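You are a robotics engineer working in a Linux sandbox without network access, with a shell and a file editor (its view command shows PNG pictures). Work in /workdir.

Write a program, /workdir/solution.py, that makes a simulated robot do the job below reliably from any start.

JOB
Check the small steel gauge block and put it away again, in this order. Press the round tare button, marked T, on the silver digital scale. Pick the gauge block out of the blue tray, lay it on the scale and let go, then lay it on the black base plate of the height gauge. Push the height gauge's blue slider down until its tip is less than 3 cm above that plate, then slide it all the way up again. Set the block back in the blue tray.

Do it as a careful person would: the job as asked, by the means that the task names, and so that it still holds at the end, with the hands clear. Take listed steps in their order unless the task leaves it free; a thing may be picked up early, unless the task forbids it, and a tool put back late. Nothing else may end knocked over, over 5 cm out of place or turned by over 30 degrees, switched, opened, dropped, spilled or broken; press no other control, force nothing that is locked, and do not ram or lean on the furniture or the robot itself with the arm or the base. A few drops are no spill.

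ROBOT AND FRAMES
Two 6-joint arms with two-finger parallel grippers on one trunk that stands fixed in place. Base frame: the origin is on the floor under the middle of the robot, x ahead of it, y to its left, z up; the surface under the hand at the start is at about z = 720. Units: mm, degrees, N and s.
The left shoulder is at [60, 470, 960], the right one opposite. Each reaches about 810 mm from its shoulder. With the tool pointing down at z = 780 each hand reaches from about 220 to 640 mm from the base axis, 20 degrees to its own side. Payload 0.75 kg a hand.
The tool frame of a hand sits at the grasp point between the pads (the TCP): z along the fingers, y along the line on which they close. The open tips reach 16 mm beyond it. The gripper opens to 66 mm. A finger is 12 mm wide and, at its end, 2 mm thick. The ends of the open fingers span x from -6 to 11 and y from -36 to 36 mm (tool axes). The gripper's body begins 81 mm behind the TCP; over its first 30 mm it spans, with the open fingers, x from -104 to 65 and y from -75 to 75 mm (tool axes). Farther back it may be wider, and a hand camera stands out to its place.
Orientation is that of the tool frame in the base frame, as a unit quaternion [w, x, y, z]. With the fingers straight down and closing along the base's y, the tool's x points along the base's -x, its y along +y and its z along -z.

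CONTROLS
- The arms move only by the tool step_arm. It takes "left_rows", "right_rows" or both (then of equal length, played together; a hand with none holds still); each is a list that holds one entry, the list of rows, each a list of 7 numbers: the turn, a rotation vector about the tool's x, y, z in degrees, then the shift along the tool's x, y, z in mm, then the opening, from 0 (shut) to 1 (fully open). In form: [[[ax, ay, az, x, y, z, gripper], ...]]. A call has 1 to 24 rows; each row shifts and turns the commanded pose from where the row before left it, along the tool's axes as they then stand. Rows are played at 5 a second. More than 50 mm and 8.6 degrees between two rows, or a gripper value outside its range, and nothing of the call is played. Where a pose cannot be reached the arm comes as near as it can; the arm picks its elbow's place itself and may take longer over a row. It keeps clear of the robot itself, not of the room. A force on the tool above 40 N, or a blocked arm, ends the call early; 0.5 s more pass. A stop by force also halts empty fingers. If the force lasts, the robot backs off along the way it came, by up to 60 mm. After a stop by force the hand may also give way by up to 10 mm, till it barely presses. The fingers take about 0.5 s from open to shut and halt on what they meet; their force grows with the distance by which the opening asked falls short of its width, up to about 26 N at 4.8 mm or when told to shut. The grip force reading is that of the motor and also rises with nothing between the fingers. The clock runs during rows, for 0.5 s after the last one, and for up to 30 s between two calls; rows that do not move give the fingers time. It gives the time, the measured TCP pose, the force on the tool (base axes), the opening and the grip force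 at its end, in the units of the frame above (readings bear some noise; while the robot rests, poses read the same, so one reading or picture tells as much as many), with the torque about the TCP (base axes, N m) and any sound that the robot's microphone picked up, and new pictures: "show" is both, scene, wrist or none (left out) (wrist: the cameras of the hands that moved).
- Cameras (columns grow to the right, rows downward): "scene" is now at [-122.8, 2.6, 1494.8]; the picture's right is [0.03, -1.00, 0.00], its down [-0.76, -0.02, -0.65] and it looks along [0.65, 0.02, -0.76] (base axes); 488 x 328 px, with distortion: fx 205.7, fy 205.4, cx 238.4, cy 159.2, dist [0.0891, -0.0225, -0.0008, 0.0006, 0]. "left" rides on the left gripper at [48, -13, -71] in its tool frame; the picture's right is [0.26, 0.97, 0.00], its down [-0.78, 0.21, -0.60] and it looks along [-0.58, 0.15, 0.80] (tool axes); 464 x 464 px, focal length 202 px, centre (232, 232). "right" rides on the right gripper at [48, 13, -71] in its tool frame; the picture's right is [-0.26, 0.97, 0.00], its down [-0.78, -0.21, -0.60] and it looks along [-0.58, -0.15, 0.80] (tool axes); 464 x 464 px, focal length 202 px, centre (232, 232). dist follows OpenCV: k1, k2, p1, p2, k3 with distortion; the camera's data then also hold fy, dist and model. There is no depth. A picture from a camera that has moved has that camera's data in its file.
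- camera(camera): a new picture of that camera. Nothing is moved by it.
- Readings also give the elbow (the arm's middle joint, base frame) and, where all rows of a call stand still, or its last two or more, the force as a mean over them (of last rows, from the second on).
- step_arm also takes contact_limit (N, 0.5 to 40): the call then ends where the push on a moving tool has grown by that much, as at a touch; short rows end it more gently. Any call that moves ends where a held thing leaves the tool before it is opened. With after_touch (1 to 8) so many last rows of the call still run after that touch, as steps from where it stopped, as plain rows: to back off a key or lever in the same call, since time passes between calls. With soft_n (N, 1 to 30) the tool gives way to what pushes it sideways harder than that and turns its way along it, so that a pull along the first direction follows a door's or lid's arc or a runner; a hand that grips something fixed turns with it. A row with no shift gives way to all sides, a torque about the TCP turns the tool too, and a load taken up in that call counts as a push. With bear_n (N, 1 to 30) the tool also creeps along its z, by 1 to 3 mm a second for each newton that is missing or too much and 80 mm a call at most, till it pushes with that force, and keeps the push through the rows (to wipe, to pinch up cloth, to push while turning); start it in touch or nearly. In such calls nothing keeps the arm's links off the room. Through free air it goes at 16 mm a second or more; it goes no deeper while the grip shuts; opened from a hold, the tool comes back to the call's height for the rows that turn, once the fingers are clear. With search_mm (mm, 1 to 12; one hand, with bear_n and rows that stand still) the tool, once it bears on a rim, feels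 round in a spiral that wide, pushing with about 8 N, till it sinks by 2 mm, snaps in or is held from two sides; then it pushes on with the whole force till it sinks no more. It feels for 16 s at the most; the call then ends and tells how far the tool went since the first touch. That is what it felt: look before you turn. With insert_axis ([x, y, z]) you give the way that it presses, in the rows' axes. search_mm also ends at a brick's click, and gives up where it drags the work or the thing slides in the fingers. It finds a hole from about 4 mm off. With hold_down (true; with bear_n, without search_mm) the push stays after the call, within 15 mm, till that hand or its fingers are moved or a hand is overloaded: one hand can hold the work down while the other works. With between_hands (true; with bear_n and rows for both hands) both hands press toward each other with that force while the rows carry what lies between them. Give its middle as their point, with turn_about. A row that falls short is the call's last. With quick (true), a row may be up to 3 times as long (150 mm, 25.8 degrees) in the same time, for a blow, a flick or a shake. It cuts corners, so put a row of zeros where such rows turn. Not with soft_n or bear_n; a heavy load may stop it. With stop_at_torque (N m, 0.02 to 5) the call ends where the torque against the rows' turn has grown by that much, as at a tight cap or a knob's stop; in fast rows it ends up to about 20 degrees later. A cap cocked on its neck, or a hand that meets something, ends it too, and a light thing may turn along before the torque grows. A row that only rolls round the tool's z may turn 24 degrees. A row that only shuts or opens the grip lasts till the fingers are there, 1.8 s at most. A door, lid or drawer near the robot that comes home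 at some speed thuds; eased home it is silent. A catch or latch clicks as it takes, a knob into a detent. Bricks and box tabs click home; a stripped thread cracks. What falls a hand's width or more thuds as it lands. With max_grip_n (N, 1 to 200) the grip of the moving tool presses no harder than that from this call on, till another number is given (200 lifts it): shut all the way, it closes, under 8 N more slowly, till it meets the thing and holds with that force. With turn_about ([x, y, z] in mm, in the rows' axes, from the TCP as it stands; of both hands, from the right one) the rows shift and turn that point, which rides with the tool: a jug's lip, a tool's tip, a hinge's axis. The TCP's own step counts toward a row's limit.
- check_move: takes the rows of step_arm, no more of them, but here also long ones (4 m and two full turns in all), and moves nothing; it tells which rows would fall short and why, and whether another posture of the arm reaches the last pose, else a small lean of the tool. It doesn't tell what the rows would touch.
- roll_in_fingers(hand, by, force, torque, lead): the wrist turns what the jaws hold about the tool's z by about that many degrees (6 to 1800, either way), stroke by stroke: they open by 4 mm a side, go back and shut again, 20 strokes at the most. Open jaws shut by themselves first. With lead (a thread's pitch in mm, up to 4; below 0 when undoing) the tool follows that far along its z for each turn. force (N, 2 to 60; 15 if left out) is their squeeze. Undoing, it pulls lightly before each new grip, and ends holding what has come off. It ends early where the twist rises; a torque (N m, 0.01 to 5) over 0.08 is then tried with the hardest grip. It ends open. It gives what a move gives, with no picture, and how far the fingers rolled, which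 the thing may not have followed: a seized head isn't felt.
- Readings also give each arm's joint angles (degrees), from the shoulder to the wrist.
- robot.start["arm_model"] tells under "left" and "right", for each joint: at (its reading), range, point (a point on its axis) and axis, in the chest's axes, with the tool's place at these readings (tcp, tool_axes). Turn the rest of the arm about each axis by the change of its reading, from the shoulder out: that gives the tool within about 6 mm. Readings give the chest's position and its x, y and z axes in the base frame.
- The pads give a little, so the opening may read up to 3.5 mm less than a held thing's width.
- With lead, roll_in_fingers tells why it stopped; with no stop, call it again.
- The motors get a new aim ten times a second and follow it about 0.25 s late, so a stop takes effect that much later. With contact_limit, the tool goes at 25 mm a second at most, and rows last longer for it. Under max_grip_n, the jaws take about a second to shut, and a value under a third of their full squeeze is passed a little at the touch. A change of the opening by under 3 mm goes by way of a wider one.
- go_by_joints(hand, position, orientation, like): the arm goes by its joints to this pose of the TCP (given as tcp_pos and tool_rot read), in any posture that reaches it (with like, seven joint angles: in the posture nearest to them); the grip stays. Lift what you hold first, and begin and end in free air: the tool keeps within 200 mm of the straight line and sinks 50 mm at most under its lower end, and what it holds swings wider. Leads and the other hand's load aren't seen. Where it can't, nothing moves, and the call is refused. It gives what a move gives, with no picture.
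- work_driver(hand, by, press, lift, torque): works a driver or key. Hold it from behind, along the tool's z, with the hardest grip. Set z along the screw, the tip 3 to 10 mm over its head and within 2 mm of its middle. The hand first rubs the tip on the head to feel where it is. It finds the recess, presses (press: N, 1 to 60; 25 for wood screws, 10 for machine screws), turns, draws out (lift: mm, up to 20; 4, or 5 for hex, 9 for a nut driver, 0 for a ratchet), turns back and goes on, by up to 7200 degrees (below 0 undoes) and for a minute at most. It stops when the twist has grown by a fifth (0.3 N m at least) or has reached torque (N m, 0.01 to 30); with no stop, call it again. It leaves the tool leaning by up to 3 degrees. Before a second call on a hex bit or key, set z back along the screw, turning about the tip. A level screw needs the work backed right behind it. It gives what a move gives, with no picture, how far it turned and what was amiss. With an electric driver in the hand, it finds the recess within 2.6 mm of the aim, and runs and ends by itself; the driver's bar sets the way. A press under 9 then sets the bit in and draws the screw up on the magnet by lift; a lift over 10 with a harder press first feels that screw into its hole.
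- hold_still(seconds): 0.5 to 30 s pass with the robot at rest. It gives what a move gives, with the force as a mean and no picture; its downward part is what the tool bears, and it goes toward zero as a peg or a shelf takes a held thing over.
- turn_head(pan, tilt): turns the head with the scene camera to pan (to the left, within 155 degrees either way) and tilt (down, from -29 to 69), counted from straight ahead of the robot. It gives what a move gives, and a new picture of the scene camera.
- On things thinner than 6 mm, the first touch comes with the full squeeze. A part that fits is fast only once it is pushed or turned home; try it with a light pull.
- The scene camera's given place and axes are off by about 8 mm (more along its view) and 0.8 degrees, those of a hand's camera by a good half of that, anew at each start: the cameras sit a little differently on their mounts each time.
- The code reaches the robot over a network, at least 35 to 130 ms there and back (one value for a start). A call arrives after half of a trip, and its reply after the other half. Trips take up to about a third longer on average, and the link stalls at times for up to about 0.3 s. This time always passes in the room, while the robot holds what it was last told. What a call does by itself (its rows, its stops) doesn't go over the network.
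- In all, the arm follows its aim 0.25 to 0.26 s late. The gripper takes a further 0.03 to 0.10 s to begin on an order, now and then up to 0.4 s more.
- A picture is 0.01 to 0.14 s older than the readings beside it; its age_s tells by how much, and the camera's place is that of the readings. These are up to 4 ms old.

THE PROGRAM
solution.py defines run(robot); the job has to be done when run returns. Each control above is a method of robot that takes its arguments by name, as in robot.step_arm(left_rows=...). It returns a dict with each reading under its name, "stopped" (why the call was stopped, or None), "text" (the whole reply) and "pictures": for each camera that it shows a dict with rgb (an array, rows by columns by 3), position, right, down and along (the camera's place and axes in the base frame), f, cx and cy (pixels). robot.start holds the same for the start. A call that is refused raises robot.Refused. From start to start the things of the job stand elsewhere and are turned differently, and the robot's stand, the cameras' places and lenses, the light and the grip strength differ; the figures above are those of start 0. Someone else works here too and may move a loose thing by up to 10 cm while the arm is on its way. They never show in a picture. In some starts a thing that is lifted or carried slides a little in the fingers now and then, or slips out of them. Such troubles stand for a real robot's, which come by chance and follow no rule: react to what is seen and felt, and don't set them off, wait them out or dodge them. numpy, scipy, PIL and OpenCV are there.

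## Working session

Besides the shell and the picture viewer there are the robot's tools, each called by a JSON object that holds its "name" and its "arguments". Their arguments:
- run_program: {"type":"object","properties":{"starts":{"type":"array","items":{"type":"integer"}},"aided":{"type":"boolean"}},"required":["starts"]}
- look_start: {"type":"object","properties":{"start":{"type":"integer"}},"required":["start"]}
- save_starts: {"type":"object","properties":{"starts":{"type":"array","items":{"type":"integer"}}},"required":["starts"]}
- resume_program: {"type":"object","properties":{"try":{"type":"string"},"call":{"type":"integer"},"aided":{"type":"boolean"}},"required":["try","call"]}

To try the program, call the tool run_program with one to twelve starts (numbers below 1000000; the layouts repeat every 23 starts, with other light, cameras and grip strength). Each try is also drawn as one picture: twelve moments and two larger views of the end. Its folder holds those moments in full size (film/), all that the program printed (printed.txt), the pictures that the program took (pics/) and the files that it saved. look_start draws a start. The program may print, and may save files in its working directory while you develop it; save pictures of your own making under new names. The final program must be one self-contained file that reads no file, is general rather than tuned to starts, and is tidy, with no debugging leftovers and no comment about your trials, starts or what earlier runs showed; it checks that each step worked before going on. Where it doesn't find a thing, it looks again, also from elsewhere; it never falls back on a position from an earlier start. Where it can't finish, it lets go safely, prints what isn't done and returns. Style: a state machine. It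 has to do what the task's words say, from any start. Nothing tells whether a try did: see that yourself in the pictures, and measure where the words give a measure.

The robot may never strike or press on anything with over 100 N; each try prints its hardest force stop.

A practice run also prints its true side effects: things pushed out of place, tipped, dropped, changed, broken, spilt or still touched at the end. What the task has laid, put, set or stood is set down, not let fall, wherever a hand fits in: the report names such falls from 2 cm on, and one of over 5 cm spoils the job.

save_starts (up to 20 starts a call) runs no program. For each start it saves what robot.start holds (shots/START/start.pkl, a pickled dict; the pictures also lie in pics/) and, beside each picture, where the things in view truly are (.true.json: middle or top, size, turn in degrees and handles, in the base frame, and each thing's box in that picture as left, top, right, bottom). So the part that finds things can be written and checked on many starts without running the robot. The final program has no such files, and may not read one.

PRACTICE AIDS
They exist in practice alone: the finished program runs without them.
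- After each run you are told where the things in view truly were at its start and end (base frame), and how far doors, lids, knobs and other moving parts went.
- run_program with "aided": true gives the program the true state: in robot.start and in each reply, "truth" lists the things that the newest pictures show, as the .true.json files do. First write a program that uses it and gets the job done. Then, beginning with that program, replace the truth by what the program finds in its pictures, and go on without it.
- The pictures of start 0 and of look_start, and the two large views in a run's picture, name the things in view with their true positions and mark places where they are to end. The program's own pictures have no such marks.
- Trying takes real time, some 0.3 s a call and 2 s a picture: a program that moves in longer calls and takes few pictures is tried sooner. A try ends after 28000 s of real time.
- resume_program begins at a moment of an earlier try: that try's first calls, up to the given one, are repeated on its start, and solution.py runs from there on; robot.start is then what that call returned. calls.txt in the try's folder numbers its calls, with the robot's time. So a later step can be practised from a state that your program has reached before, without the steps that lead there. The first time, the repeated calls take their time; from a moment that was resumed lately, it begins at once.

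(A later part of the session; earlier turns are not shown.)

```bash
cd /workdir; cat src/d_vision.py src/e_camera.py; cat dev/x_drop.py dev/dbg.py dev/rec.py
```

```text
# ---------------------------------------------------------------- vision

CHANCE = 0.2
BINS = 16
DIRECTIONS = [(math.cos(2 * math.pi * i / BINS), math.sin(2 * math.pi * i / BINS)) for i in range(BINS)]


def stroke(cos, sin, half):
    """A line kernel."""
    way = np.rint([half * cos, half * sin]).astype(int)
    return cv2.line(np.zeros((2 * half + 1,) * 2, np.uint8), tuple(half - way), tuple(half + way), 1)


def strength(across, along, kind):
    """How much of an edge of that kind the steps in (light, blue, green) make, from 0 to 1."""
    if kind == ANY:
        across, along = (np.sqrt(a[0] ** 2 + 1.7 * a[1] ** 2 + 4 * a[2] ** 2) for a in (across, along))
    else:
        across, along = (sum(w * c for w, c in zip(CONTRAST[kind], a) if w) for a in (across, along))
    step = np.maximum(across - 0.8 * np.abs(along) - 0.008, 0)
    return step / (step + 0.035)


def ramp(value, zero, one):
    return np.clip((value - zero) / (one - zero), 0, 1)


class View:
    """A picture with its camera; level holds the turns about x and y and the rise that set it right."""

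    def __init__(self, picture, rot, eye, pivot, blind=None):
        rgb = np.asarray(picture["rgb"])
        self.f = float(picture["f"])
        self.centre = np.array([picture["cx"] - 0.5, picture["cy"] - 0.5])
        if "dist" in picture:
            lens = np.array([[self.f, 0, self.centre[0]], [0, picture.get("fy", self.f), self.centre[1]], [0, 0, 1]])
            ideal = lens.copy()
            ideal[1, 1] = self.f
            rgb = cv2.undistort(rgb, lens, np.asarray(picture["dist"], float), None, ideal)
        self.rgb = rgb
        self.height, self.width = rgb.shape[:2]
        red, green, blue = cv2.split(np.log(cv2.GaussianBlur(rgb.astype(np.float32), (0, 0), 0.7) + 12))
        chroma = [cv2.GaussianBlur(c, (0, 0), 0.7) for c in (blue - red, green - (red + blue) / 2)]
        self.channels = [(red + green + blue) / 3] + chroma
        self.gx = np.array([cv2.Sobel(c, cv2.CV_32F, 1, 0, scale=1 / 8) for c in self.channels])
        self.gy = np.array([cv2.Sobel(c, cv2.CV_32F, 0, 1, scale=1 / 8) for c in self.channels])
        self.clear = np.zeros((self.height, self.width), bool)
        self.clear[3:-3, 3:-3] = True
        if blind is not None:
            self.clear &= ~blind
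        self.rot, self.eye, self.pivot = rot, eye, pivot
        self.level = np.zeros(3)
        self.strengths, self.maps = None, {}

    def camera(self, level=None):
        level = self.level if level is None else level
        tip = turn([level[0], level[1], 0])
        return tip @ self.rot, self.pivot + tip @ (self.eye - self.pivot) + level[2] * EZ

    def pixels(self, points, level=None):
        rot, eye = self.camera(level)
        local = (points - eye) @ rot
        return self.f * local[..., :2] / np.maximum(local[..., 2:], 1) + self.centre

    def sample(self, image, pixels):
        col, row = np.rint(np.clip(pixels, 0, [self.width - 1, self.height - 1])).astype(int).T
        return image[row, col].T

    def shows(self, pixels):
        return self.sample(self.clear, pixels)

    def telling(self):
        """The pixels that can tell of an edge: in sight, and not washed out by glare."""
        light = self.channels[0]
        glare = light > max(np.percentile(light, 99.5) - 0.035, math.log(215))
        return self.clear & (cv2.erode(glare.astype(np.uint8), np.ones((5, 5))) == 0)

    def apart_from(self, things):
        """The same view, in which the edges of these things tell of nothing else."""
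        taken = np.zeros(self.clear.shape, np.uint8)
        for thing in things:
            index = self.matches(thing, None, [other for other in things if other is not thing], 1.0)[0]
            middles = thing.to_world(thing.edge_places()[index])
            ways = 5 * thing.model.edges["along"][index] @ yawed(thing.yaw).T
            for middle, way in zip(middles, ways):
                start, end = np.rint(self.pixels(np.array([middle - way, middle + way]))).astype(int).tolist()
                cv2.line(taken, start, end, 1, round(2 + 2.5 * self.f / norm(middle - self.eye)))
        other = copy.copy(self)
        other.telling, other.maps = self.telling & (taken == 0), {}
        return other

    def sight(self, thing, shifts, level=None, keep=slice(None)):
        """For each shift of the thing and each edge point: pixel, outward normal, kind, facing."""
        rot, eye = self.camera(level)
        edges = thing.model.edges[keep]
        into = (yawed(thing.yaw).T @ rot).astype(np.float32)
        at = (thing.edge_places()[keep] @ into + (thing.place - eye) @ rot).astype(np.float32)
        shifts = (shifts @ rot).astype(np.float32)

        def dot(vectors):
            return shifts @ vectors.T + (at * vectors).sum(1)

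        along = edges["along"] @ into
        x, y, z = (shifts[:, None, i] + at[:, i] for i in range(3))
        side = np.sign(dot(np.cross(edges["out"] @ into, along)))
        normal_x = side * (along[:, 1] * z - along[:, 2] * y)
        normal_y = side * (along[:, 2] * x - along[:, 0] * z)
        front1, front2 = dot(edges["face1"] @ into) < 0, dot(edges["face2"] @ into) < 0
        kind = np.where(edges["flat"] | (front1 != front2), edges["kind"], ANY)
        zoom = self.f / np.maximum(z, 1)
        centre = self.centre.astype(np.float32)
        return x * zoom + centre[0], y * zoom + centre[1], normal_x, normal_y, kind, (front1 | front2) & (z > 15)

    def strength_maps(self, slack):
        """Edge strength by kind and direction, as found within slack pixels; -1 where blind."""
        if self.strengths is None:
            self.strengths = np.empty((len(CONTRAST), BINS, self.height, self.width), np.float32)
            for i, (cos, sin) in enumerate(DIRECTIONS):
                across, along = -(cos * self.gx + sin * self.gy), cos * self.gy - sin * self.gx
                smear = stroke(-sin, cos, 2)
                for kind in range(len(CONTRAST)):
                    found = strength(across, along, kind) * self.clear
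                    self.strengths[kind, i] = cv2.filter2D(found, -1, smear / smear.sum())
        if slack not in self.maps:
            self.maps[slack] = np.array([[np.where(self.telling, cv2.dilate(found, stroke(*way, slack)), -1)
                                          for found, way in zip(kind, DIRECTIONS)] for kind in self.strengths])
        return self.maps[slack]

    def surfaces(self):
        """How much each pixel looks like each kind of surface, with the room taken as grey."""
        light, blue, green = (c - np.median(c[self.clear]) for c in self.channels)
        slope = np.hypot(self.gx[0], self.gy[0])
        plain = ramp(slope, 0.09, 0.04) * ramp(np.abs(blue), 0.28, 0.16)
        return {"blue plastic": ramp(blue, 0.16, 0.28) * ramp(green, -0.045, -0.025),
                "steel": plain * ramp(light, -0.55, -0.1), "stone": plain * ramp(light, 0.7, 0.35),
                "polish": ramp(slope, 0.2, 0.08) * ramp(green, 0.07, 0.04) * ramp(blue, -0.6, -0.4)}

    def likeness(self, thing, shifts=np.zeros((1, 3))):
        """How far the thing's plain faces look as they should, at each shift."""
        result = np.ones(len(shifts))
        for points, surface in thing.model.faces:
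            pixels = self.pixels(thing.to_world(points) + shifts[:, None])
            shown = self.shows(pixels)
            result *= (self.sample(self.surfaces[surface], pixels) * shown).sum(1) / np.maximum(shown.sum(1), 3)
        return result

    def rate(self, thing, shifts, level, slack):
        """Mean edge strength of the thing at each shift, lowered where some of it is out of sight."""
        keep = slice(None, None, 1 + len(thing.model.edges) // 130)
        col, row, normal_x, normal_y, kind, facing = self.sight(thing, shifts, level, keep)
        direction = np.rint(np.arctan2(normal_y, normal_x) * (BINS / 2 / math.pi)).astype(np.int32) % BINS
        col = np.clip(col + 0.5, 0, self.width - 1).astype(np.int32)
        row = np.clip(row + 0.5, 0, self.height - 1).astype(np.int32)
        found = self.strength_maps(slack).ravel()[((kind * BINS + direction) * self.height + row) * self.width + col]
        seen = facing & (found >= 0)
        return (found * seen).sum(1) / (0.4 * seen.sum(1) + 0.6 * facing.sum(1) + 0.08 * seen.shape[1])

    def search(self, guess, shifts, turns, levels, slack, count, by_surface=False):
        """The likeliest few (thing, level) among these shifts and turns of a guess and these levels."""
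        tries = list(itertools.product(turns, levels))
        rates = np.array([self.rate(guess.moved(dyaw=angle), shifts, level, slack) for angle, level in tries])
        if by_surface:
            rates *= np.array([self.likeness(guess.moved(dyaw=angle), shifts) for angle, _ in tries])
        apart = 0.1 * np.ptp(guess.model.edges["at"][:, :2], axis=0).max()
        found = []
        while len(found) < count and rates.max() > 0:
            i, j = np.unravel_index(rates.argmax(), rates.shape)
            angle, level = tries[i]
            found.append((guess.moved(shifts[j, 0], shifts[j, 1], angle), level))
            alike = [abs(wrap(a - angle, guess.model.symmetry)) < 15 and norm(lv - level) < 0.1 for a, lv in tries]
            rates[np.ix_(alike, np.linalg.norm(shifts - shifts[j], axis=1) < apart)] = 0
        return found

    def edges_near(self, pixels, normals, grain, kinds, reach):
        """For each point the strongest edge within reach grains along its normal, and its strength."""
        steps = span(reach + 1, 0.5)
        tangents = normals[:, ::-1] * [-1, 1]
        line = pixels[:, None] + steps[None, :, None] * (grain * normals)[:, None]
        lines = [(line + aside * tangents[:, None]).astype(np.float32) for aside in (-1.5, 0, 1.5)]
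        gx, gy = (np.array([sum(cv2.remap(c, at, None, cv2.INTER_LINEAR) for at in lines) / 3 for c in slope])
                  for slope in (self.gx, self.gy))
        across, along = -(normals[:, :1] * gx + normals[:, 1:] * gy), normals[:, :1] * gy - normals[:, 1:] * gx
        found = self.shows(line).astype(float)
        for kind in set(kinds):
            found[kinds == kind] *= strength(across[:, kinds == kind], along[:, kinds == kind], kind)
        left, mid, right = found[:, :-2], found[:, 1:-1], found[:, 2:]
        peak = mid * (mid >= left) * (mid >= right)
        best = (np.arange(len(pixels)), (peak * np.exp(-0.5 * (steps[1:-1] / reach) ** 2)).argmax(1))
        finer = 0.25 * (right - left)[best] / np.maximum((2 * mid - left - right)[best], 1e-6)
        return pixels + (steps[1:-1][best[1]] + np.clip(finer, -0.25, 0.25))[:, None] * grain * normals, peak[best]

    def matches(self, thing, level, others, reach):
        """The thing's edge points in sight: index, normal per grain, matching pixel, strength.

        A grain is a pixel, or close by as many pixels as the model's own error makes.
        """
        col, row, normal_x, normal_y, kind, facing = (a[0] for a in self.sight(thing, np.zeros((1, 3)), level))
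        pixels, normals = np.stack([col, row], 1), np.stack([normal_x, normal_y], 1)
        points, eye = thing.to_world(thing.edge_places()), self.camera(level)[1]
        index = np.flatnonzero(facing & self.sample(self.telling, pixels))
        for other in [thing] + others:
            index = index[~other.hides(points[index], eye)]
        normals = normals[index] / np.maximum(np.linalg.norm(normals[index], axis=1, keepdims=True), 1e-9)
        if not len(index):
            return index, normals, normals, np.zeros(0)
        grain = np.maximum(thing.model.error * self.f / np.linalg.norm(points[index] - eye, axis=1, keepdims=True), 1)
        return (index, normals / grain) + self.edges_near(pixels[index], normals, grain, kind[index], reach)

    def fit(self, guesses, spreads, level, level_spread, reaches, others=()):
        """Fit things (x, y, yaw, travel) and the level together; returns both, with scores."""
        spread = np.concatenate([level_spread, *spreads]) + 1e-3
        change = np.r_[level - self.level, np.zeros(4 * len(guesses))]

        def moved(change):
            return [g.moved(*change[3 + 4 * i:7 + 4 * i]) for i, g in enumerate(guesses)], self.level + change[:3]

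        def match_all(reach):
            things, level = moved(change)
            return [self.matches(t, level, [o for o in things if o is not t] + list(others), reach) for t in things]

        for reach in reaches:
            found = match_all(reach)

            def misses(change):
                things, level = moved(change)
                return np.concatenate([((self.pixels(t.to_world(t.edge_places()[index]), level) - to) * normals).sum(1)
                                       for t, (index, normals, to, _) in zip(things, found)])

            miss = misses(change)
            slopes = np.array([(misses(change + 0.01 * e) - miss) / 0.01 for e in np.eye(len(change))]).T
            step = robust_step(miss, slopes, np.concatenate([f[3] for f in found]), reach, change, spread)
            change = change + step
        things, level = moved(change)
        for thing, (index, _, _, found) in zip(things, match_all(1.0)):
            thing.seen = len(index) / len(thing.model.edges)
            thing.score = found.sum() / (len(index) + 0.04 * len(thing.model.edges))
            thing.evidence = (found - CHANCE).sum() / len(thing.model.edges)
        return things, level

    def share(self, thing, level, index):
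        """How much of what faces the camera these edge points make."""
        return len(index) / max(self.sight(thing, np.zeros((1, 3)), level)[-1].sum(), 1)

    def proof(self, thing, level):
        """A stricter score, for wide searches: each side of the thing must show, and its faces look right."""
        index, _, _, found = self.matches(thing, level, [], 1.0)
        out = thing.model.edges["out"][index]
        sides = np.rint(np.arctan2(out[:, 1], out[:, 0]) / (math.pi / 2)).astype(int) % 4
        counts = np.bincount(sides, minlength=4)
        weights = np.minimum(counts, 10) + 1e-6
        mean = np.exp(np.average(np.log(np.bincount(sides, found, 4) / np.maximum(counts, 1) + 0.05), weights=weights))
        return (mean - 0.05) * math.sqrt(self.share(thing, level, index)) * self.likeness(thing)[0]

    def block_proof(self, block, level, others):
        """The same for a block: each edge must show, above all those of its outline, and end at its corners."""
        index, normals, _, found = self.matches(block, level, others, 1.0)
        if len(index) < 3:
            return 0.0
        edges = block.model.edges[index]
        edge = np.unique(edges["out"], axis=0, return_inverse=True)[1].ravel()

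        def mean(values):
            return np.bincount(edge, values) / np.bincount(edge)

        ways = 2 * edges["along"] * block.model.half
        before, own, after = (self.pixels(block.to_world(edges["at"] + i * ways), level) for i in (-1, 0, 1))
        beyond = np.maximum(*(mean(self.edges_near(at, normals, 1, edges["kind"], 1.0)[1]) for at in (before, after)))
        to_eye = block.to_local(self.camera(level)[1]) - edges["at"]
        outline = (to_eye * edges["face1"]).sum(1) * (to_eye * edges["face2"]).sum(1) < 0
        weights = np.minimum(mean(np.linalg.norm(after - own, axis=1)), 15) * (0.4 + 0.6 * mean(outline))
        rate = np.exp(np.average(np.log(np.maximum(mean(found) - 0.5 * beyond, 0) + 0.05), weights=weights)) - 0.05
        return rate * self.share(block, level, index) * self.likeness(block)[0]


def robust_step(miss, slopes, trust, reach, change, spread):
    """A least-squares step that discounts stray edges and is held back by the prior spreads."""
    step = np.zeros(len(change))
    for width in (0.8, 0.5, 0.35, 0.35):
        weight = 0.5 * trust / (1 + ((miss + slopes @ step) / (width * reach + 0.2)) ** 2) ** 2 / max(1, reach / 3)
        normal = slopes.T @ (slopes * weight[:, None]) + np.diag(spread ** -2.0)
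        step = -np.linalg.solve(normal, slopes.T @ (weight * miss) + change / spread ** 2)
    return step


# ---------------------------------------------------------------- the hand cameras

def finger_outline(width, eye):
    """The outline of both fingers as a hand camera sees it, in the tool frame."""
    parts = []
    for side in (1, -1):
        corners = np.array([(-16.1, 4.2, -30), (-0.5, 0, 16), (10, 0, 16), (15.5, 15.7, -15)])
        corners = (corners + (width / 2 + 0.15) * EY) * (1, side, 1)
        for start, end, count in zip(corners, corners[1:], (16, 5, 12)):
            at = start + np.outer((np.arange(count) + 0.5) / count, end - start)
            parts.append(edge_points(at, (end - start) / norm(end - start), at - corners.mean(0),
                                     eye - at, eye - at, DARK, True))
    return Model(parts, [])


class Mount:
    """Where a camera sits on its hand, in the tool frame."""

    FINGER_HULLS = ([(-1, -1, 17), (11, -1, 17), (11, 3, 17), (-26, 4, -55), (-26, 30, -55), (19, 22, -28),
                     (19, 3, -28)],
                    [(19, 3, -24), (19, 28, -24), (26, 3, -42), (26, 32, -42), (-26, 4, -55), (-26, 32, -55),
                     (-26, 4, -80), (-26, 32, -80), (22, 4, -78), (22, 32, -78)])

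    def __init__(self, picture, pose):
        self.rot = nearest_rotation(pose.rot.T @ axes_of(picture))
        self.eye = pose.to_local(picture["position"])
        self.given = self.rot, self.eye, self.eye
        self.score = 0.0

    def measure(self, picture, width):
        """Take the camera's turn and place from the open fingers, if this picture shows them best."""
        view = View(picture, *self.given)
        guess = Thing(finger_outline(width, view.eye), 0, 0, 0, 0)
        shifts = grid(span(12, 1.5), span(12, 1.5), [0])
        tries = view.search(guess, shifts, [0], grid([0], [0], span(12, 3)), 3, 8)
        fits = [view.fit([g], [(6, 6, 0.4, 0)], level, (0.4, 0.4, 6), (5, 3, 2, 1.5, 1.5)) for g, level in tries]
        (fingers,), level = max(fits, key=lambda fit: fit[0][0].score, default=([guess], None))
        if fingers.score > max(self.score, 0.4):
            rot, eye = view.camera(level)
            self.rot, self.eye, self.score = yawed(-fingers.yaw) @ rot, fingers.to_local(eye), fingers.score

    def blind(self, picture, width, laden):
        """The pixels that the fingers and their load cover."""
        hulls = [(np.array(hull) + width / 2 * EY) * (1, side, 1) for hull in self.FINGER_HULLS for side in (1, -1)]
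        if laden:
            hulls.append(PAD + grid((-22, 22), (-width / 2 - 2, width / 2 + 2), (-14, 14)))
        mask = np.zeros(np.shape(picture["rgb"])[:2], np.uint8)
        for hull in hulls:
            local = (hull - self.eye) @ self.rot
            pixels = picture["f"] * local[:, :2] / np.maximum(local[:, 2:], 2) + (picture["cx"], picture["cy"])
            cv2.fillConvexPoly(mask, cv2.convexHull(pixels.astype(np.int32)), 1)
        return cv2.dilate(mask, np.ones((5, 5))) > 0
import random as _rnd
STEPS[1:]=[("scale",State.PICK,"scale"),("gauge",State.PICK,"gauge"),("tray",State.PICK,"tray"),("clear",State.CLEAR,None)]
_J=[]; _done=collections.Counter()
_init=Job.__init__
def _i(self,robot): _init(self,robot); _J.append(self); _rnd.seed(str(robot.start['left_tcp_pos'])+str(robot.start['right_tcp_pos'])+str(robot.start['left_contact_force']))
Job.__init__=_i
_move=Hand.move
def _m(h,path,rest=1):
    j=_J[0]
    if h.laden and len(path)>5 and _done[j.step]<1 and norm((path[-1].place-h.pose.place)[:2])>60:
        _done[j.step]+=1; k=_rnd.randint(0,len(path)-1); path=path[:k+2]
        poses=[h.read]+[h.as_read(p) for p in path]
        rows=[[*map(float,[*turn_vector(a.rot.T@b.rot),*a.to_local(b.place)]),0.0 if i<k else (h.width+14)/66] for i,(a,b) in enumerate(zip(poses,poses[1:]))][:24]
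        h.note(h.robot.step_arm(**{f'{h.side}_rows':[rows+[rows[-1][6:] and [0]*6+[(h.width+14)/66]]][:24]}))
        say('  DROP',k,h.pose.place); h.set_opening(0)
        raise Trouble('the block slipped out of the fingers')
    return _move(h,path,rest)
Hand.move=_m
import sys as _sys
_N=[0]
def _wrap(cls,name,after):
    f=getattr(cls,name)
    def g(self,*a,**k):
        pre=(dict(self.things),self.block,self.support,a[0].level.copy()) if cls is Bench else None
        t0=_tm.process_time(); r=f(self,*a,**k); after(self,a,r,pre,_tm.process_time()-t0); return r
    setattr(cls,name,g)
_V=[]
def _enc(t): return None if t is None else ([k for k,m in list(MODELS.items())+list(enumerate(BLOCK_LIES)) if m is t.model][0],*t.place,t.yaw,t.travel)
def _shot(kind):
    def after(b,a,r,pre,dt):
        if kind=='tr' and a[1].model in BLOCK_LIES: return
        if kind=='sb' and not r and _sys._getframe(3).f_code.co_name=='g' and _sys._getframe(2).f_code.co_name=='find_block': return
        v=a[0]; _N[0]+=1; tag=f'{_N[0]:02d}{kind}'
        t={'sv':lambda:b.things[a[1]],'tr':lambda:r,'sl':lambda:b.things['gauge'],'fb':lambda:b.block,'sb':lambda:b.block,'ov':lambda:r}[kind]()
        ok=bool(r) if isinstance(r,(bool,np.bool_)) else r is not None
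        say(' ',tag,'OK' if ok else 'FAIL',*((_enc(t)[0],t.score,t.seen,t.place,t.yaw,t.travel) if t and ok else ()),'lv',v.level,b.support if kind in('fb','sb') else '',f'{dt:.1f}s')
        things=b.all()+[b.block]
        if kind=='tr' and r: things=[x for x in things if x is not a[1]]+[r]
        if kind=='ov': things=[r]
        _draw(v,things,tag)
        _V.append(dict(tag=tag,rgb=v.rgb,f=v.f,centre=v.centre,rot=v.rot,eye=v.eye,pivot=v.pivot,clear=np.packbits(v.clear),level=pre[3],things={k:_enc(t) for k,t in pre[0].items()},block=_enc(pre[1]),support=pre[2],
            args=[_enc(x) if isinstance(x,Thing) else x for x in a[1:]],result=_enc(t) if ok else None,level_after=v.level,call=len(_R.log)-1))
    return after
for _n,_k in (('survey','sv'),('track','tr'),('measure_slider','sl'),('find_block','fb'),('spot_block','sb'),('overview','ov')): _wrap(Bench,_n,_shot(_k))
def _st(h,a,r,pre,dt):
    R=h.reply; s=h.side; x=[l for l in R['text'].split('\n') if not l.startswith(('t:','left_','right_','chest','head','left joints','right joints','stops so far'))]
    say(f'   #{len(_R.log)-1}',s[0],R['t'],len(a[0]),h.pose.place,'miss',(h.pose.place-a[0][-1].place) if a[0] else '','F',R[s+'_contact_force'],'w',h.width,R[s+'_finger_force'],'j',R[s+'_joint angles'][1],*[l[:130] for l in x])
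_wrap(Hand,'follow',_st)
for _n in ('find','tare','pick','drag','lay','check','slide_down','slide_up','clear','recover','seek_block'):
    def _mk(n):
        f=getattr(Job,n)
        def g(self):
            say('==',n,self.step,'call',len(_R.log)-1)
            try: return f(self)
            except Trouble as e: say('!!',str(e)); raise
        setattr(Job,n,g)
    _mk(_n)
for _n in ('plan_press','plan_drag','plan_fork'):
    def _mk(n):
        f=globals()[n]
        def g(*a):
            t0=_tm.process_time(); r=f(*a); say(' ',n,r[0].side,*r[1:],f'{_tm.process_time()-t0:.1f}s'); return r
        globals()[n]=g
    _mk(_n)
_best=Carries.best
def _g(c,b):
    r=_best(c,b)
    if b is c.bench.block: say('  carry',r[0],r[1] and r[1].side,*r[2:])
    return r
Carries.best=_g
_sink=Hand.sink
def _f(h,goal,*a,**k):
    r=_sink(h,goal,*a,**k); say('  sink',r,'miss',h.pose.place-goal.place); return r
Hand.sink=_f
_cp=changed_places
def changed_places(before,after,centre):
    r=list(_cp(before,after,centre)); _N[0]+=1; say('  %02dch'%_N[0],centre,'->',*r)
    old, new = (view.channels[0] - np.median(view.channels[0]) for view in (before, after))
    change = cv2.GaussianBlur(np.maximum(np.maximum(new - cv2.dilate(old, None), cv2.erode(old, None) - new), 0),(0,0),1.5)
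    im=cv2.resize(np.vstack([after.rgb[:,:,::-1],np.dstack([np.clip(change*2500,0,255).astype(np.uint8)]*3)]),None,fx=2,fy=2)
    for i,p in enumerate(r):
        u=after.pixels(p)
        for dy in(0,after.height): cv2.circle(im,(int(u[0]*2),int((u[1]+dy)*2)),16,[(0,255,0),(0,255,255),(0,0,255)][i],1)
    cv2.imwrite('%02dch.jpg'%_N[0],im); _pk.dump([(dict(rgb=v.rgb,f=v.f,cx=v.centre[0]+.5,cy=v.centre[1]+.5),v.rot,v.eye,v.clear) for v in(before,after)]+[centre],open('%02dch.pkl'%_N[0],'wb'))
    return r
def run(robot):
    global _R
    _R=Rec(robot)
    try: Job(_R).run()
    finally:
        for n,k,r in _R.log[1:]: r.pop('pictures',None)
        _R.dump(); _pk.dump(_V,open('views.pkl','wb'))

# ---- development only: recording
import pickle as _pk, time as _tm
class Rec:
    def __init__(s,robot): s._r=robot; s.log=[('start',{},robot.start)]; s.start=robot.start; s.Refused=robot.Refused
    def __getattr__(s,n):
        f=getattr(s._r,n)
        def g(**k):
            r=f(**k); s.log.append((n,k,r)); return r
        return g
    def dump(s): _pk.dump(s.log,open('log.pkl','wb'))
def _draw(v,things,name):
    s=2; im=cv2.resize(np.ascontiguousarray(v.rgb[:,:,::-1]),None,fx=s,fy=s,interpolation=cv2.INTER_CUBIC)
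    things=[t for t in things if t]
    for t in things:
        i,n,to,f=v.matches(t,None,[o for o in things if o is not t],1.0)
        for u,ff in zip(v.pixels(t.to_world(t.edge_places()[i])),f): cv2.circle(im,tuple(np.rint((u+.5)*s-.5).astype(int)),1,(0,255,0) if ff>.3 else (0,0,255),-1)
    cv2.imwrite(name+'.jpg',np.ascontiguousarray(im[::-1,::-1]) if v.width==v.height else im)
_F=None
def say(*a):
    global _F
    _F=_F or open('trace.txt','w')
    print(*[np.round(x,1).tolist() if isinstance(x,np.ndarray) else round(float(x),2) if isinstance(x,(float,np.floating)) else x for x in a],file=_F,flush=True)
```

```bash
cd /workdir; ls runs/022_start64 runs/022_start64/* | head -120; cat runs/022_start64/printed.txt; cat runs/022_start64/trace.txt | cut -c1-200 | head -150
```

```text
runs/022_start64/01ov.jpg
runs/022_start64/02ov.jpg
runs/022_start64/03ov.jpg
runs/022_start64/04sv.jpg
runs/022_start64/05sb.jpg
runs/022_start64/06sv.jpg
runs/022_start64/07fb.jpg
runs/022_start64/08fb.jpg
runs/022_start64/09fb.jpg
runs/022_start64/10sv.jpg
runs/022_start64/11sb.jpg
runs/022_start64/12sv.jpg
runs/022_start64/13fb.jpg
runs/022_start64/14fb.jpg
runs/022_start64/15fb.jpg
runs/022_start64/16sv.jpg
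runs/022_start64/17tr.jpg
runs/022_start64/18sv.jpg
runs/022_start64/19fb.jpg
runs/022_start64/20sv.jpg
runs/022_start64/21fb.jpg
runs/022_start64/22fb.jpg
runs/022_start64/23fb.jpg
runs/022_start64/24sv.jpg
runs/022_start64/25sb.jpg
runs/022_start64/26ch.jpg
runs/022_start64/26ch.pkl
runs/022_start64/27sv.jpg
runs/022_start64/28sb.jpg
runs/022_start64/29sv.jpg
runs/022_start64/30sb.jpg
runs/022_start64/31sv.jpg
runs/022_start64/32fb.jpg
runs/022_start64/33fb.jpg
runs/022_start64/34fb.jpg
runs/022_start64/35sv.jpg
runs/022_start64/36tr.jpg
runs/022_start64/37sv.jpg
runs/022_start64/38fb.jpg
runs/022_start64/39sv.jpg
runs/022_start64/40fb.jpg
runs/022_start64/41fb.jpg
runs/022_start64/42fb.jpg
runs/022_start64/43sv.jpg
runs/022_start64/44sb.jpg
runs/022_start64/45ch.jpg
runs/022_start64/45ch.pkl
runs/022_start64/46sv.jpg
runs/022_start64/47sb.jpg
runs/022_start64/48sv.jpg
runs/022_start64/49sb.jpg
runs/022_start64/50sv.jpg
runs/022_start64/51sb.jpg
runs/022_start64/52sv.jpg
runs/022_start64/53sv.jpg
runs/022_start64/54ov.jpg
runs/022_start64/55sv.jpg
runs/022_start64/56sb.jpg
runs/022_start64/57ch.jpg
runs/022_start64/57ch.pkl
runs/022_start64/58sv.jpg
runs/022_start64/59sb.jpg
runs/022_start64/60sv.jpg
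runs/022_start64/61sb.jpg
runs/022_start64/62sv.jpg
runs/022_start64/63sb.jpg
runs/022_start64/64sv.jpg
runs/022_start64/65sb.jpg
runs/022_start64/66sv.jpg
runs/022_start64/67sb.jpg
runs/022_start64/68sv.jpg
runs/022_start64/69sb.jpg
runs/022_start64/70sv.jpg
runs/022_start64/71sb.jpg
runs/022_start64/72sv.jpg
runs/022_start64/73sb.jpg
runs/022_start64/74sv.jpg
runs/022_start64/75sb.jpg
runs/022_start64/76sv.jpg
runs/022_start64/77sb.jpg
runs/022_start64/78sv.jpg
runs/022_start64/79sb.jpg
runs/022_start64/calls.txt
runs/022_start64/film.png
runs/022_start64/log.pkl
runs/022_start64/printed.txt
runs/022_start64/solution.py
runs/022_start64/trace.txt
runs/022_start64/views.pkl

runs/022_start64:
01ov.jpg
02ov.jpg
03ov.jpg
04sv.jpg
05sb.jpg
06sv.jpg
07fb.jpg
08fb.jpg
09fb.jpg
10sv.jpg
11sb.jpg
12sv.jpg
13fb.jpg
14fb.jpg
15fb.jpg
16sv.jpg
17tr.jpg
18sv.jpg
19fb.jpg
20sv.jpg
21fb.jpg
22fb.jpg
23fb.jpg
24sv.jpg
25sb.jpg
26ch.jpg
26ch.pkl
27sv.jpg
28sb.jpg
Could not lay the block down: the block slipped out of the fingers.
Could not lay the block down: the block slipped out of the fingers.
Could not lay the block down: the block slipped out of the fingers.
Could not pick up the block: the scale was not where it had been.
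Could not pick up the block: the block did not show.
Could not drag the block to where it can be picked up: there is no clear way for the left hand.
Could not drag the block to where it can be picked up: there is no clear way for the left hand.
Could not drag the block to where it can be picked up: there is no clear way for the left hand.
Could not drag the block to where it can be picked up: there is no clear way for the left hand.
Could not drag the block to where it can be picked up: there is no clear way for the left hand.
Could not drag the block to where it can be picked up: there is no clear way for the left hand.
Could not drag the block to where it can be picked up: there is no clear way for the left hand.
Not done: tray; clear.
== find 0 call 0
   #1 l 6.7 6 [332.7, 469.7, 1115.7] miss [2.7, -0.3, -4.3] F [14.0, -1.5, 7.3] w 65.9 0.0 j -15.0
   #2 l 7.5 0 [332.2, 469.7, 1115.6] miss  F [13.7, -0.1, 7.3] w 65.9 0.0 j -15.1
   #3 r 13.3 10 [329.6, -472.2, 1112.1] miss [-0.4, -2.2, -7.9] F [-4.8, 2.0, -9.5] w 65.8 0.1 j -15.6
   #4 r 14.1 0 [329.7, -472.3, 1112.4] miss  F [-3.1, 0.9, -8.7] w 65.8 0.2 j -15.6
  01ov OK tray 0.69 0.66 [359.8, 101.9, 720.0] -0.38 0.0 lv [0.0, 0.0, 0.0]  4.0s
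  02ov OK scale 0.44 0.89 [477.1, -74.4, 720.0] -0.83 0.0 lv [0.0, 0.0, 0.0]  1.7s
  03ov OK gauge 0.49 0.72 [561.7, 201.4, 720.0] -0.52 2.6 lv [0.0, 0.0, 0.0]  1.6s
== pick 1 call 5
== seek_block 1 call 5
   #6 l 34.8 11 [351.9, 121.3, 880.3] miss [-0.3, 6.3, 6.8] F [-9.5, 12.7, 1.1] w 65.9 0.3 j 20.9
   #7 l 35.5 0 [351.9, 120.8, 880.3] miss  F [-8.7, 11.0, 2.0] w 65.9 0.1 j 20.9
  04sv OK tray 0.66 0.54 [349.8, 95.2, 720.0] 1.51 0.0 lv [2.4, -0.9, 0.9]  1.6s
  05sb OK 0 0.59 0.75 [350.5, 92.9, 724.0] 175.9 0.0 lv [2.4, -0.9, 0.9] tray 8.6s
  carry 2.48 left 20 2 44.0
   #8 l 51.8 9 [307.6, 91.6, 860.0] miss [1.1, -4.5, -8.2] F [5.6, -8.2, -3.2] w 65.9 0.1 j 21.0
   #9 l 52.6 0 [307.6, 91.8, 860.0] miss  F [5.1, -8.4, -3.4] w 65.9 0.1 j 21.0
  06sv OK tray 0.57 0.66 [346.0, 92.9, 720.0] 1.48 0.0 lv [1.8, -1.1, 2.1]  2.1s
  07fb OK 0 0.62 0.58 [344.4, 93.1, 724.0] 182.39 0.0 lv [1.8, -1.1, 0.5] tray 0.9s
   #10 l 57.3 4 [343.1, 94.2, 802.5] miss [-1.7, 1.1, 8.5] F [-7.8, 12.2, 4.9] w 44.0 0.1 j 30.8
   #11 l 58.2 1 [344.8, 93.3, 794.0] miss [0.0, 0.2, -0.0] F [-8.7, 12.1, 5.4] w 44.0 0.0 j 32.1
   #12 l 59.0 0 [344.9, 93.1, 794.1] miss  F [-7.2, 11.0, 5.2] w 44.0 0.1 j 32.1
  08fb OK 0 0.67 0.75 [345.3, 92.3, 724.0] 182.37 0.0 lv [1.7, -0.9, 0.6] tray 0.6s
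   #13 l 60.9 2 [345.5, 92.2, 761.1] miss [-0.1, -0.1, -0.9] F [-5.7, 10.0, 6.7] w 44.0 0.1 j 36.5
   #14 l 61.7 0 [345.6, 92.0, 761.2] miss  F [-6.6, 8.6, 5.5] w 44.0 0.0 j 36.5
  09fb OK 0 0.64 0.75 [347.0, 92.5, 724.0] 181.81 0.0 lv [1.6, -1.1, 1.9] tray 0.4s
   #15 l 63.1 1 [347.1, 93.1, 756.1] miss [-0.2, 0.6, -0.4] F [-8.3, 11.5, 6.3] w 44.0 0.1 j 37.5
   #16 l 64.1 1 [348.9, 92.4, 751.9] miss [1.6, -0.1, 0.9] F [-3.6, 8.6, 6.0] w 44.0 0.1 j 38.2
   #17 l 65.1 1 [347.8, 91.9, 749.4] miss [0.5, -0.6, 0.5] F [-3.2, 7.6, 6.2] w 44.0 0.0 j 38.6
   #18 l 66.1 1 [347.0, 90.5, 747.0] miss [-0.3, -2.0, 0.1] F [-6.0, 8.8, 6.1] w 44.0 0.0 j 38.9
   #19 l 67.1 1 [348.2, 91.7, 745.9] miss [0.9, -0.8, 1.4] F [-3.2, 3.6, 6.5] w 44.0 0.0 j 39.0
  sink None miss [0.9, -0.8, -0.1]
   #20 l 68.7 0 [348.7, 91.7, 745.8] miss  F [-2.6, 4.4, 6.7] w 18.9 32.5 j 39.1
   #21 l 70.2 4 [345.2, 97.4, 784.4] miss [-3.5, 5.7, -20.6] F [3.8, -5.4, -10.7] w 18.9 32.4 j 33.8
   #22 l 71.4 2 [348.1, 92.5, 805.2] miss [-0.6, 0.8, 0.2] F [1.3, -2.1, -11.4] w 18.9 32.9 j 31.3
== lay 1 call 22
  DROP 1 [373.4, 56.1, 840.1]
   #24 l 74.9 0 [373.6, 55.8, 840.6] miss  F [1.1, -0.3, -4.7] w 0.0 25.7 j 31.1
!! the block slipped out of the fingers
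== recover 1 call 24
== pick 1 call 24
== seek_block 1 call 24
   #25 l 77.3 7 [364.7, 70.1, 865.0] miss [-1.1, 1.2, -4.5] F [-3.1, 3.5, -7.7] w 0.0 25.7 j 30.4
   #26 l 79.1 0 [365.5, 69.8, 867.0] miss  F [-1.4, 0.3, -6.3] w 66.0 0.0 j 30.3
   #27 l 79.9 0 [365.6, 69.7, 867.3] miss  F [-2.0, -0.2, -5.9] w 66.0 0.0 j 30.3
  10sv OK tray 0.64 0.44 [347.4, 92.4, 720.0] 1.87 0.0 lv [2.0, -0.3, 0.1]  0.7s
  11sb OK 0 0.71 0.75 [351.1, 84.8, 724.0] -2.93 0.0 lv [2.0, -0.3, 0.1] tray 7.7s
  carry 2.95 left 25 3 59.0
   #28 l 94.0 6 [354.5, 137.5, 864.0] miss [0.6, -2.9, -0.1] F [13.1, -11.3, -4.7] w 66.0 0.0 j 17.9
   #29 l 94.8 0 [354.4, 137.6, 864.3] miss  F [11.8, -9.5, -5.7] w 66.0 0.0 j 17.9
  12sv OK tray 0.63 0.68 [355.2, 92.3, 720.0] 2.37 0.0 lv [0.5, -0.0, -0.3]  1.4s
  13fb OK 0 0.65 0.75 [358.4, 86.1, 724.0] -2.28 0.0 lv [0.7, -0.0, -2.2] tray 0.6s
   #30 l 98.4 4 [360.9, 87.6, 807.0] miss [2.4, 0.7, 12.6] F [-9.0, 11.0, 4.5] w 59.0 0.0 j 29.6
   #31 l 99.4 1 [358.1, 86.1, 794.8] miss [-0.4, -0.8, 0.4] F [-9.6, 10.1, 5.2] w 59.0 0.0 j 31.3
   #32 l 100.2 0 [358.3, 85.9, 794.9] miss  F [-9.6, 10.0, 5.1] w 59.0 0.0 j 31.4
  14fb OK 0 0.59 0.63 [355.7, 87.0, 724.0] -1.92 0.0 lv [0.8, 0.0, -1.8] tray 3.3s
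   #33 l 104.7 2 [359.2, 83.4, 767.6] miss [3.5, -4.5, 5.3] F [3.3, -1.8, 5.5] w 59.0 0.0 j 35.3
   #34 l 105.7 1 [355.7, 87.4, 761.7] miss [-0.0, -0.5, -0.6] F [2.9, -2.2, 4.6] w 59.0 0.0 j 35.6
   #35 l 106.5 0 [355.6, 87.6, 761.4] miss  F [1.6, -2.4, 5.3] w 59.0 0.0 j 35.6
  15fb OK 0 0.56 0.63 [356.1, 88.4, 724.0] -2.73 0.0 lv [1.1, -0.0, -1.7] tray 5.9s
   #36 l 113.4 1 [354.3, 90.5, 753.9] miss [-1.8, 1.3, -1.6] F [-4.1, 3.0, 6.4] w 59.0 0.0 j 36.5
   #37 l 114.4 1 [354.5, 90.4, 748.4] miss [-1.6, 1.2, -1.7] F [-4.6, 5.6, 6.3] w 59.0 0.1 j 37.3
   #38 l 115.4 1 [354.7, 90.6, 745.9] miss [-1.4, 1.4, 0.0] F [-9.8, 8.1, 8.1] w 59.0 0.0 j 37.7
  sink None miss [-1.4, 1.4, -0.4]
   #39 l 117.0 0 [356.4, 90.0, 746.0] miss  F [-9.0, 7.7, 5.0] w 33.9 33.2 j 37.8
   #40 l 118.6 4 [354.4, 93.4, 786.1] miss [-2.0, 3.4, -18.9] F [7.5, -7.9, -11.0] w 33.9 33.4 j 32.1
   #41 l 119.8 2 [356.8, 89.5, 807.1] miss [0.4, -0.5, 2.1] F [9.2, -8.4, -10.0] w 33.9 32.8 j 29.5
== lay 1 call 41
   #42 l 122.2 6 [433.4, 8.3, 895.7] miss [-1.9, 0.9, 17.6] F [-13.1, 17.6, -0.6] w 33.9 33.5 j 34.4
   #43 l 123.2 1 [433.7, 6.0, 877.2] miss [-1.6, -1.4, -0.9] F [-14.4, 16.5, -1.2] w 33.9 33.0 j 37.1
   #44 l 124.0 0 [433.9, 5.9, 877.3] miss  F [-13.2, 15.0, -0.9] w 33.9 32.7 j 37.1
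  16sv OK scale 0.63 0.77 [472.5, -87.7, 720.0] 1.31 0.0 lv [1.1, -1.0, -3.1]  0.6s
   #45 l 126.3 4 [468.9, -38.9, 811.4] miss [1.9, 1.2, -0.6] F [-19.1, 22.5, 2.6] w 33.9 32.8 j 55.2
   #46 l 127.0 0 [469.0, -39.2, 811.6] miss  F [-18.0, 22.8, 1.9] w 33.9 33.1 j 55.2
  17tr OK scale 0.69 0.56 [471.0, -88.3, 720.0] 1.17 0.0 lv [1.2, -0.9, -2.4]  0.5s
   #47 l 128.8 2 [465.6, -39.8, 774.3] miss [0.1, 0.9, 0.3] F [-15.8, 20.7, 5.0] w 33.9 32.8 j 59.0
   #48 l 129.8 1 [467.6, -42.6, 770.6] miss [2.1, -1.9, 2.3] F [1.2, -1.4, 2.9] w 33.9 33.4 j 59.1
   #49 l 130.8 1 [465.8, -42.0, 767.4] miss [0.3, -1.3, 2.1] F [4.8, -6.1, 3.4] w 33.9 33.1 j 59.3
   #50 l 131.8 1 [463.2, -39.8, 760.8] miss [-2.3, 0.9, -2.9] F [-18.7, 22.7, 6.0] w 33.9 32.6 j 59.8
   #51 l 132.8 1 [465.8, -41.9, 760.6] miss [0.3, -1.2, 2.3] F [-7.0, 7.3, 6.4] w 33.9 33.0 j 60.2
   #52 l 133.8 1 [466.6, -42.6, 760.7] miss [1.1, -1.9, 2.6] F [6.6, -8.5, 5.6] w 33.9 33.1 j 60.3
   #53 l 134.7 1 [466.8, -42.6, 760.3] miss [1.3, -1.9, 2.1] F [4.0, -5.2, 5.8] w 33.9 32.6 j 60.1
  sink 7.0 miss [1.3, -1.9, 0.3]
   #54 l 135.8 1 [464.9, -40.0, 760.3] miss [-1.9, 2.6, -10.0] F [-1.7, 0.7, 0.7] w 33.9 33.0 j 60.0
   #55 l 137.3 0 [464.2, -38.9, 759.6] miss  F [3.1, -4.5, -0.1] w 58.9 0.1 j 60.0
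   #56 l 138.5 2 [460.1, -33.7, 784.7] miss [-4.1, 5.2, -24.9] F [10.9, -13.2, -8.6] w 58.9 0.1 j 57.2
   #57 l 139.7 2 [464.6, -37.5, 810.2] miss [0.4, 1.4, 0.6] F [14.5, -17.3, -7.6] w 58.9 0.0 j 55.1
== check 1 call 57
   #58 l 141.1 3 [431.6, 3.6, 888.7] miss [-0.8, -1.1, 4.8] F [15.2, -19.8, -2.5] w 58.9 0.2 j 36.5
   #59 l 142.7 0 [431.2, 4.7, 888.8] miss  F [10.5, -14.7, -2.8] w 65.8 0.1 j 36.5
   #60 l 143.5 0 [431.3, 4.7, 889.0] miss  F [10.9, -14.3, -2.7] w 65.8 0.1 j 36.5
  18sv OK scale 0.65 0.95 [472.5, -87.6, 720.0] 1.38 0.0 lv [1.2, -0.8, -3.3]  1.4s
  19fb OK 0 0.51 0.6 [468.5, -42.4, 738.0] -321.23 0.0 lv [1.2, -0.8, -1.9] scale 5.0s
== pick 2 call 60
  carry 1.64 left 25 3 59.0
   #61 l 154.7 1 [436.1, 0.8, 895.1] miss [2.5, -0.2, 17.0] F [2.0, -2.5, 2.1] w 65.8 0.1 j 36.1
   #62 l 155.7 1 [434.5, 0.6, 884.3] miss [0.9, -0.4, 6.2] F [-9.3, 12.5, 1.5] w 65.8 0.0 j 37.2
   #63 l 156.5 0 [434.5, 0.4, 884.3] miss  F [-7.6, 11.7, 1.8] w 65.8 0.0 j 37.3
  20sv OK scale 0.63 0.93 [472.0, -88.1, 720.0] 1.36 0.0 lv [1.1, -0.8, -3.2]  1.5s
  21fb OK 0 0.55 0.54 [467.8, -42.7, 738.0] -321.5 0.0 lv [1.0, -0.8, -2.0] scale 7.2s
   #64 l 166.8 4 [467.4, -41.9, 807.2] miss [0.1, 0.1, -1.1] F [-18.2, 23.2, 1.9] w 58.9 0.0 j 56.2
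   #65 l 167.6 0 [467.4, -42.0, 807.1] miss  F [-14.7, 18.5, 2.5] w 58.9 0.0 j 56.2
  22fb OK 0 0.49 0.57 [467.0, -43.7, 738.0] -322.77 0.0 lv [1.1, -0.8, 0.9] scale 8.2s
   #66 l 177.1 2 [467.6, -44.1, 778.0] miss [1.0, -1.1, 1.7] F [-6.4, 8.7, 6.0] w 58.9 0.0 j 59.6
   #67 l 177.9 0 [467.5, -44.0, 777.5] miss  F [-6.6, 8.2, 5.0] w 58.9 0.1 j 59.6
  23fb OK 0 0.48 0.63 [466.3, -42.3, 738.0] -323.14 0.0 lv [1.2, -0.7, -1.2] scale 0.4s
   #68 l 179.3 1 [465.3, -42.7, 766.5] miss [-0.5, -1.0, -2.9] F [6.9, -9.1, 2.3] w 58.9 0.0 j 59.7
   #69 l 180.3 1 [466.3, -42.6, 766.2] miss [0.5, -0.9, 2.8] F [5.5, -6.9, 4.7] w 58.9 0.0 j 59.8
   #70 l 181.3 1 [466.3, -41.5, 764.8] miss [0.5, 0.2, 1.6] F [-4.0, 5.1, 4.9] w 58.9 0.0 j 59.8
   #71 l 182.2 1 [465.4, -40.6, 760.3] miss [-0.4, 1.1, -2.0] F [-12.0, 15.8, 3.3] w 58.9 0.1 j 60.1
  sink None miss [-0.4, 1.1, 0.0]
   #72 l 183.8 0 [465.3, -40.7, 759.3] miss  F [3.3, -4.7, 3.3] w 33.9 33.2 j 60.3
   #73 l 185.4 4 [460.7, -35.4, 775.9] miss [-4.6, 5.3, -29.1] F [16.1, -19.0, -10.7] w 33.9 33.0 j 58.3
   #74 l 186.6 2 [465.0, -39.3, 800.5] miss [-0.3, 1.4, -4.5] F [1.8, -2.2, -9.4] w 33.9 33.4 j 56.4
== lay 2 call 74
  DROP 9 [444.6, 203.1, 911.7]
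   #76 l 191.6 0 [444.0, 203.9, 911.4] miss  F [11.9, -10.3, -4.6] w 0.0 26.3 j 12.9
!! the block slipped out of the fingers
== recover 2 call 76
== pick 2 call 76
== seek_block 2 call 76
   #77 l 193.4 4 [431.4, 211.1, 882.2] miss [-0.5, 0.2, 12.7] F [-14.0, 9.3, -0.6] w 0.0 26.0 j 19.4
   #78 l 194.4 1 [431.8, 211.4, 869.3] miss [-0.1, 0.5, -0.2] F [-11.8, 7.4, 1.5] w 0.0 25.2 j 21.5
   #79 l 196.2 0 [432.6, 210.9, 869.3] miss  F [-4.2, 3.2, 3.1] w 65.8 0.1 j 21.5
   #80 l 196.9 0 [432.6, 210.9, 869.2] miss  F [-4.6, 3.2, 3.3] w 65.8 0.1 j 21.5
  24sv OK gauge 0.56 0.49 [545.3, 195.4, 720.0] 1.69 0.77 lv [1.9, 0.8, 4.7]  1.2s
  25sb FAIL lv [1.9, 0.8, 4.7] scale 7.2s
   #81 l 208.1 9 [333.6, 470.6, 1109.7] miss [3.6, 0.6, -10.3] F [2.1, -1.3, -8.3] w 65.8 0.1 j -15.1
  26ch [444.9, 203.3, 720.0] -> [359.9, 98.3, 735.0] [294.9, 318.3, 735.0] [704.9, -36.7, 735.0]
   #83 l 212.4 11 [357.1, 116.2, 892.9] miss [4.7, 4.8, 8.4] F [-9.7, 12.1, 1.7] w 65.8 0.2 j 20.1
   #84 l 213.2 0 [357.3, 115.9, 893.0] miss  F [-8.3, 12.1, 1.7] w 65.8 0.1 j 20.1
  27sv OK tray 0.67 0.56 [345.1, 84.8, 720.0] 1.8 0.0 lv [0.2, 0.6, 1.9]  1.1s
  28sb FAIL lv [0.2, 0.6, 1.9] scale 2.2s
   #85 l 218.7 6 [282.8, 320.9, 878.8] miss [0.9, -5.0, -5.7] F [10.9, -9.2, -2.1] w 65.8 0.1 j -9.5
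   #86 l 219.4 0 [282.7, 321.1, 878.7] miss  F [10.5, -9.4, -3.1] w 65.8 0.1 j -9.5
  29sv OK gauge 0.51 0.64 [548.8, 199.1, 720.0] 2.2 1.33 lv [1.8, 1.2, 7.6]  2.0s
  30sb OK 0 0.4 0.75 [279.2, 309.1, 720.0] 84.34 0.0 lv [1.8, 1.2, 7.6] None 1.7s
  carry 3.01 left 25 0 44.0
   #87 l 230.4 17 [276.9, 255.9, 866.7] miss [3.2, 2.3, 6.5] F [-6.9, 9.1, 0.5] w 65.8 0.0 j 13.1
   #88 l 231.2 0 [277.0, 255.8, 866.7] miss  F [-5.5, 8.9, 2.3] w 65.8 0.2 j 13.1
  31sv FAIL lv [1.8, 1.2, 7.6]  2.3s
  32fb OK 0 0.47 0.75 [270.6, 309.6, 720.0] 85.94 0.0 lv [1.6, 1.2, 7.0] None 0.2s
   #89 l 235.3 4 [273.2, 305.3, 793.8] miss [2.6, -3.5, 3.4] F [1.8, -4.0, 7.1] w 43.9 0.0 j 19.2
   #90 l 236.3 1 [271.3, 308.4, 789.6] miss [0.7, -0.4, -0.8] F [0.9, -2.4, 5.9] w 43.9 0.0 j 19.8
   #91 l 237.1 0 [271.1, 308.6, 789.5] miss  F [0.1, -2.4, 6.3] w 43.9 0.2 j 19.8
  33fb OK 0 0.52 0.58 [274.6, 309.2, 720.0] 89.13 0.0 lv [1.6, 1.1, 4.5] None 0.5s
   #92 l 238.8 2 [270.6, 313.2, 757.3] miss [-4.0, 4.8, -1.0] F [-7.4, 7.3, 7.5] w 43.9 0.0 j 25.8
   #93 l 239.9 1 [274.4, 309.3, 758.0] miss [-0.2, 0.9, -0.3] F [-6.9, 7.5, 6.2] w 43.9 0.1 j 25.8
   #94 l 240.7 0 [274.6, 309.1, 758.0] miss  F [-6.4, 7.4, 5.7] w 43.9 0.1 j 25.8
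  34fb OK 0 0.61 0.75 [275.6, 309.8, 720.0] 90.07 0.0 lv [1.5, 0.9, 3.9] None 0.8s
```

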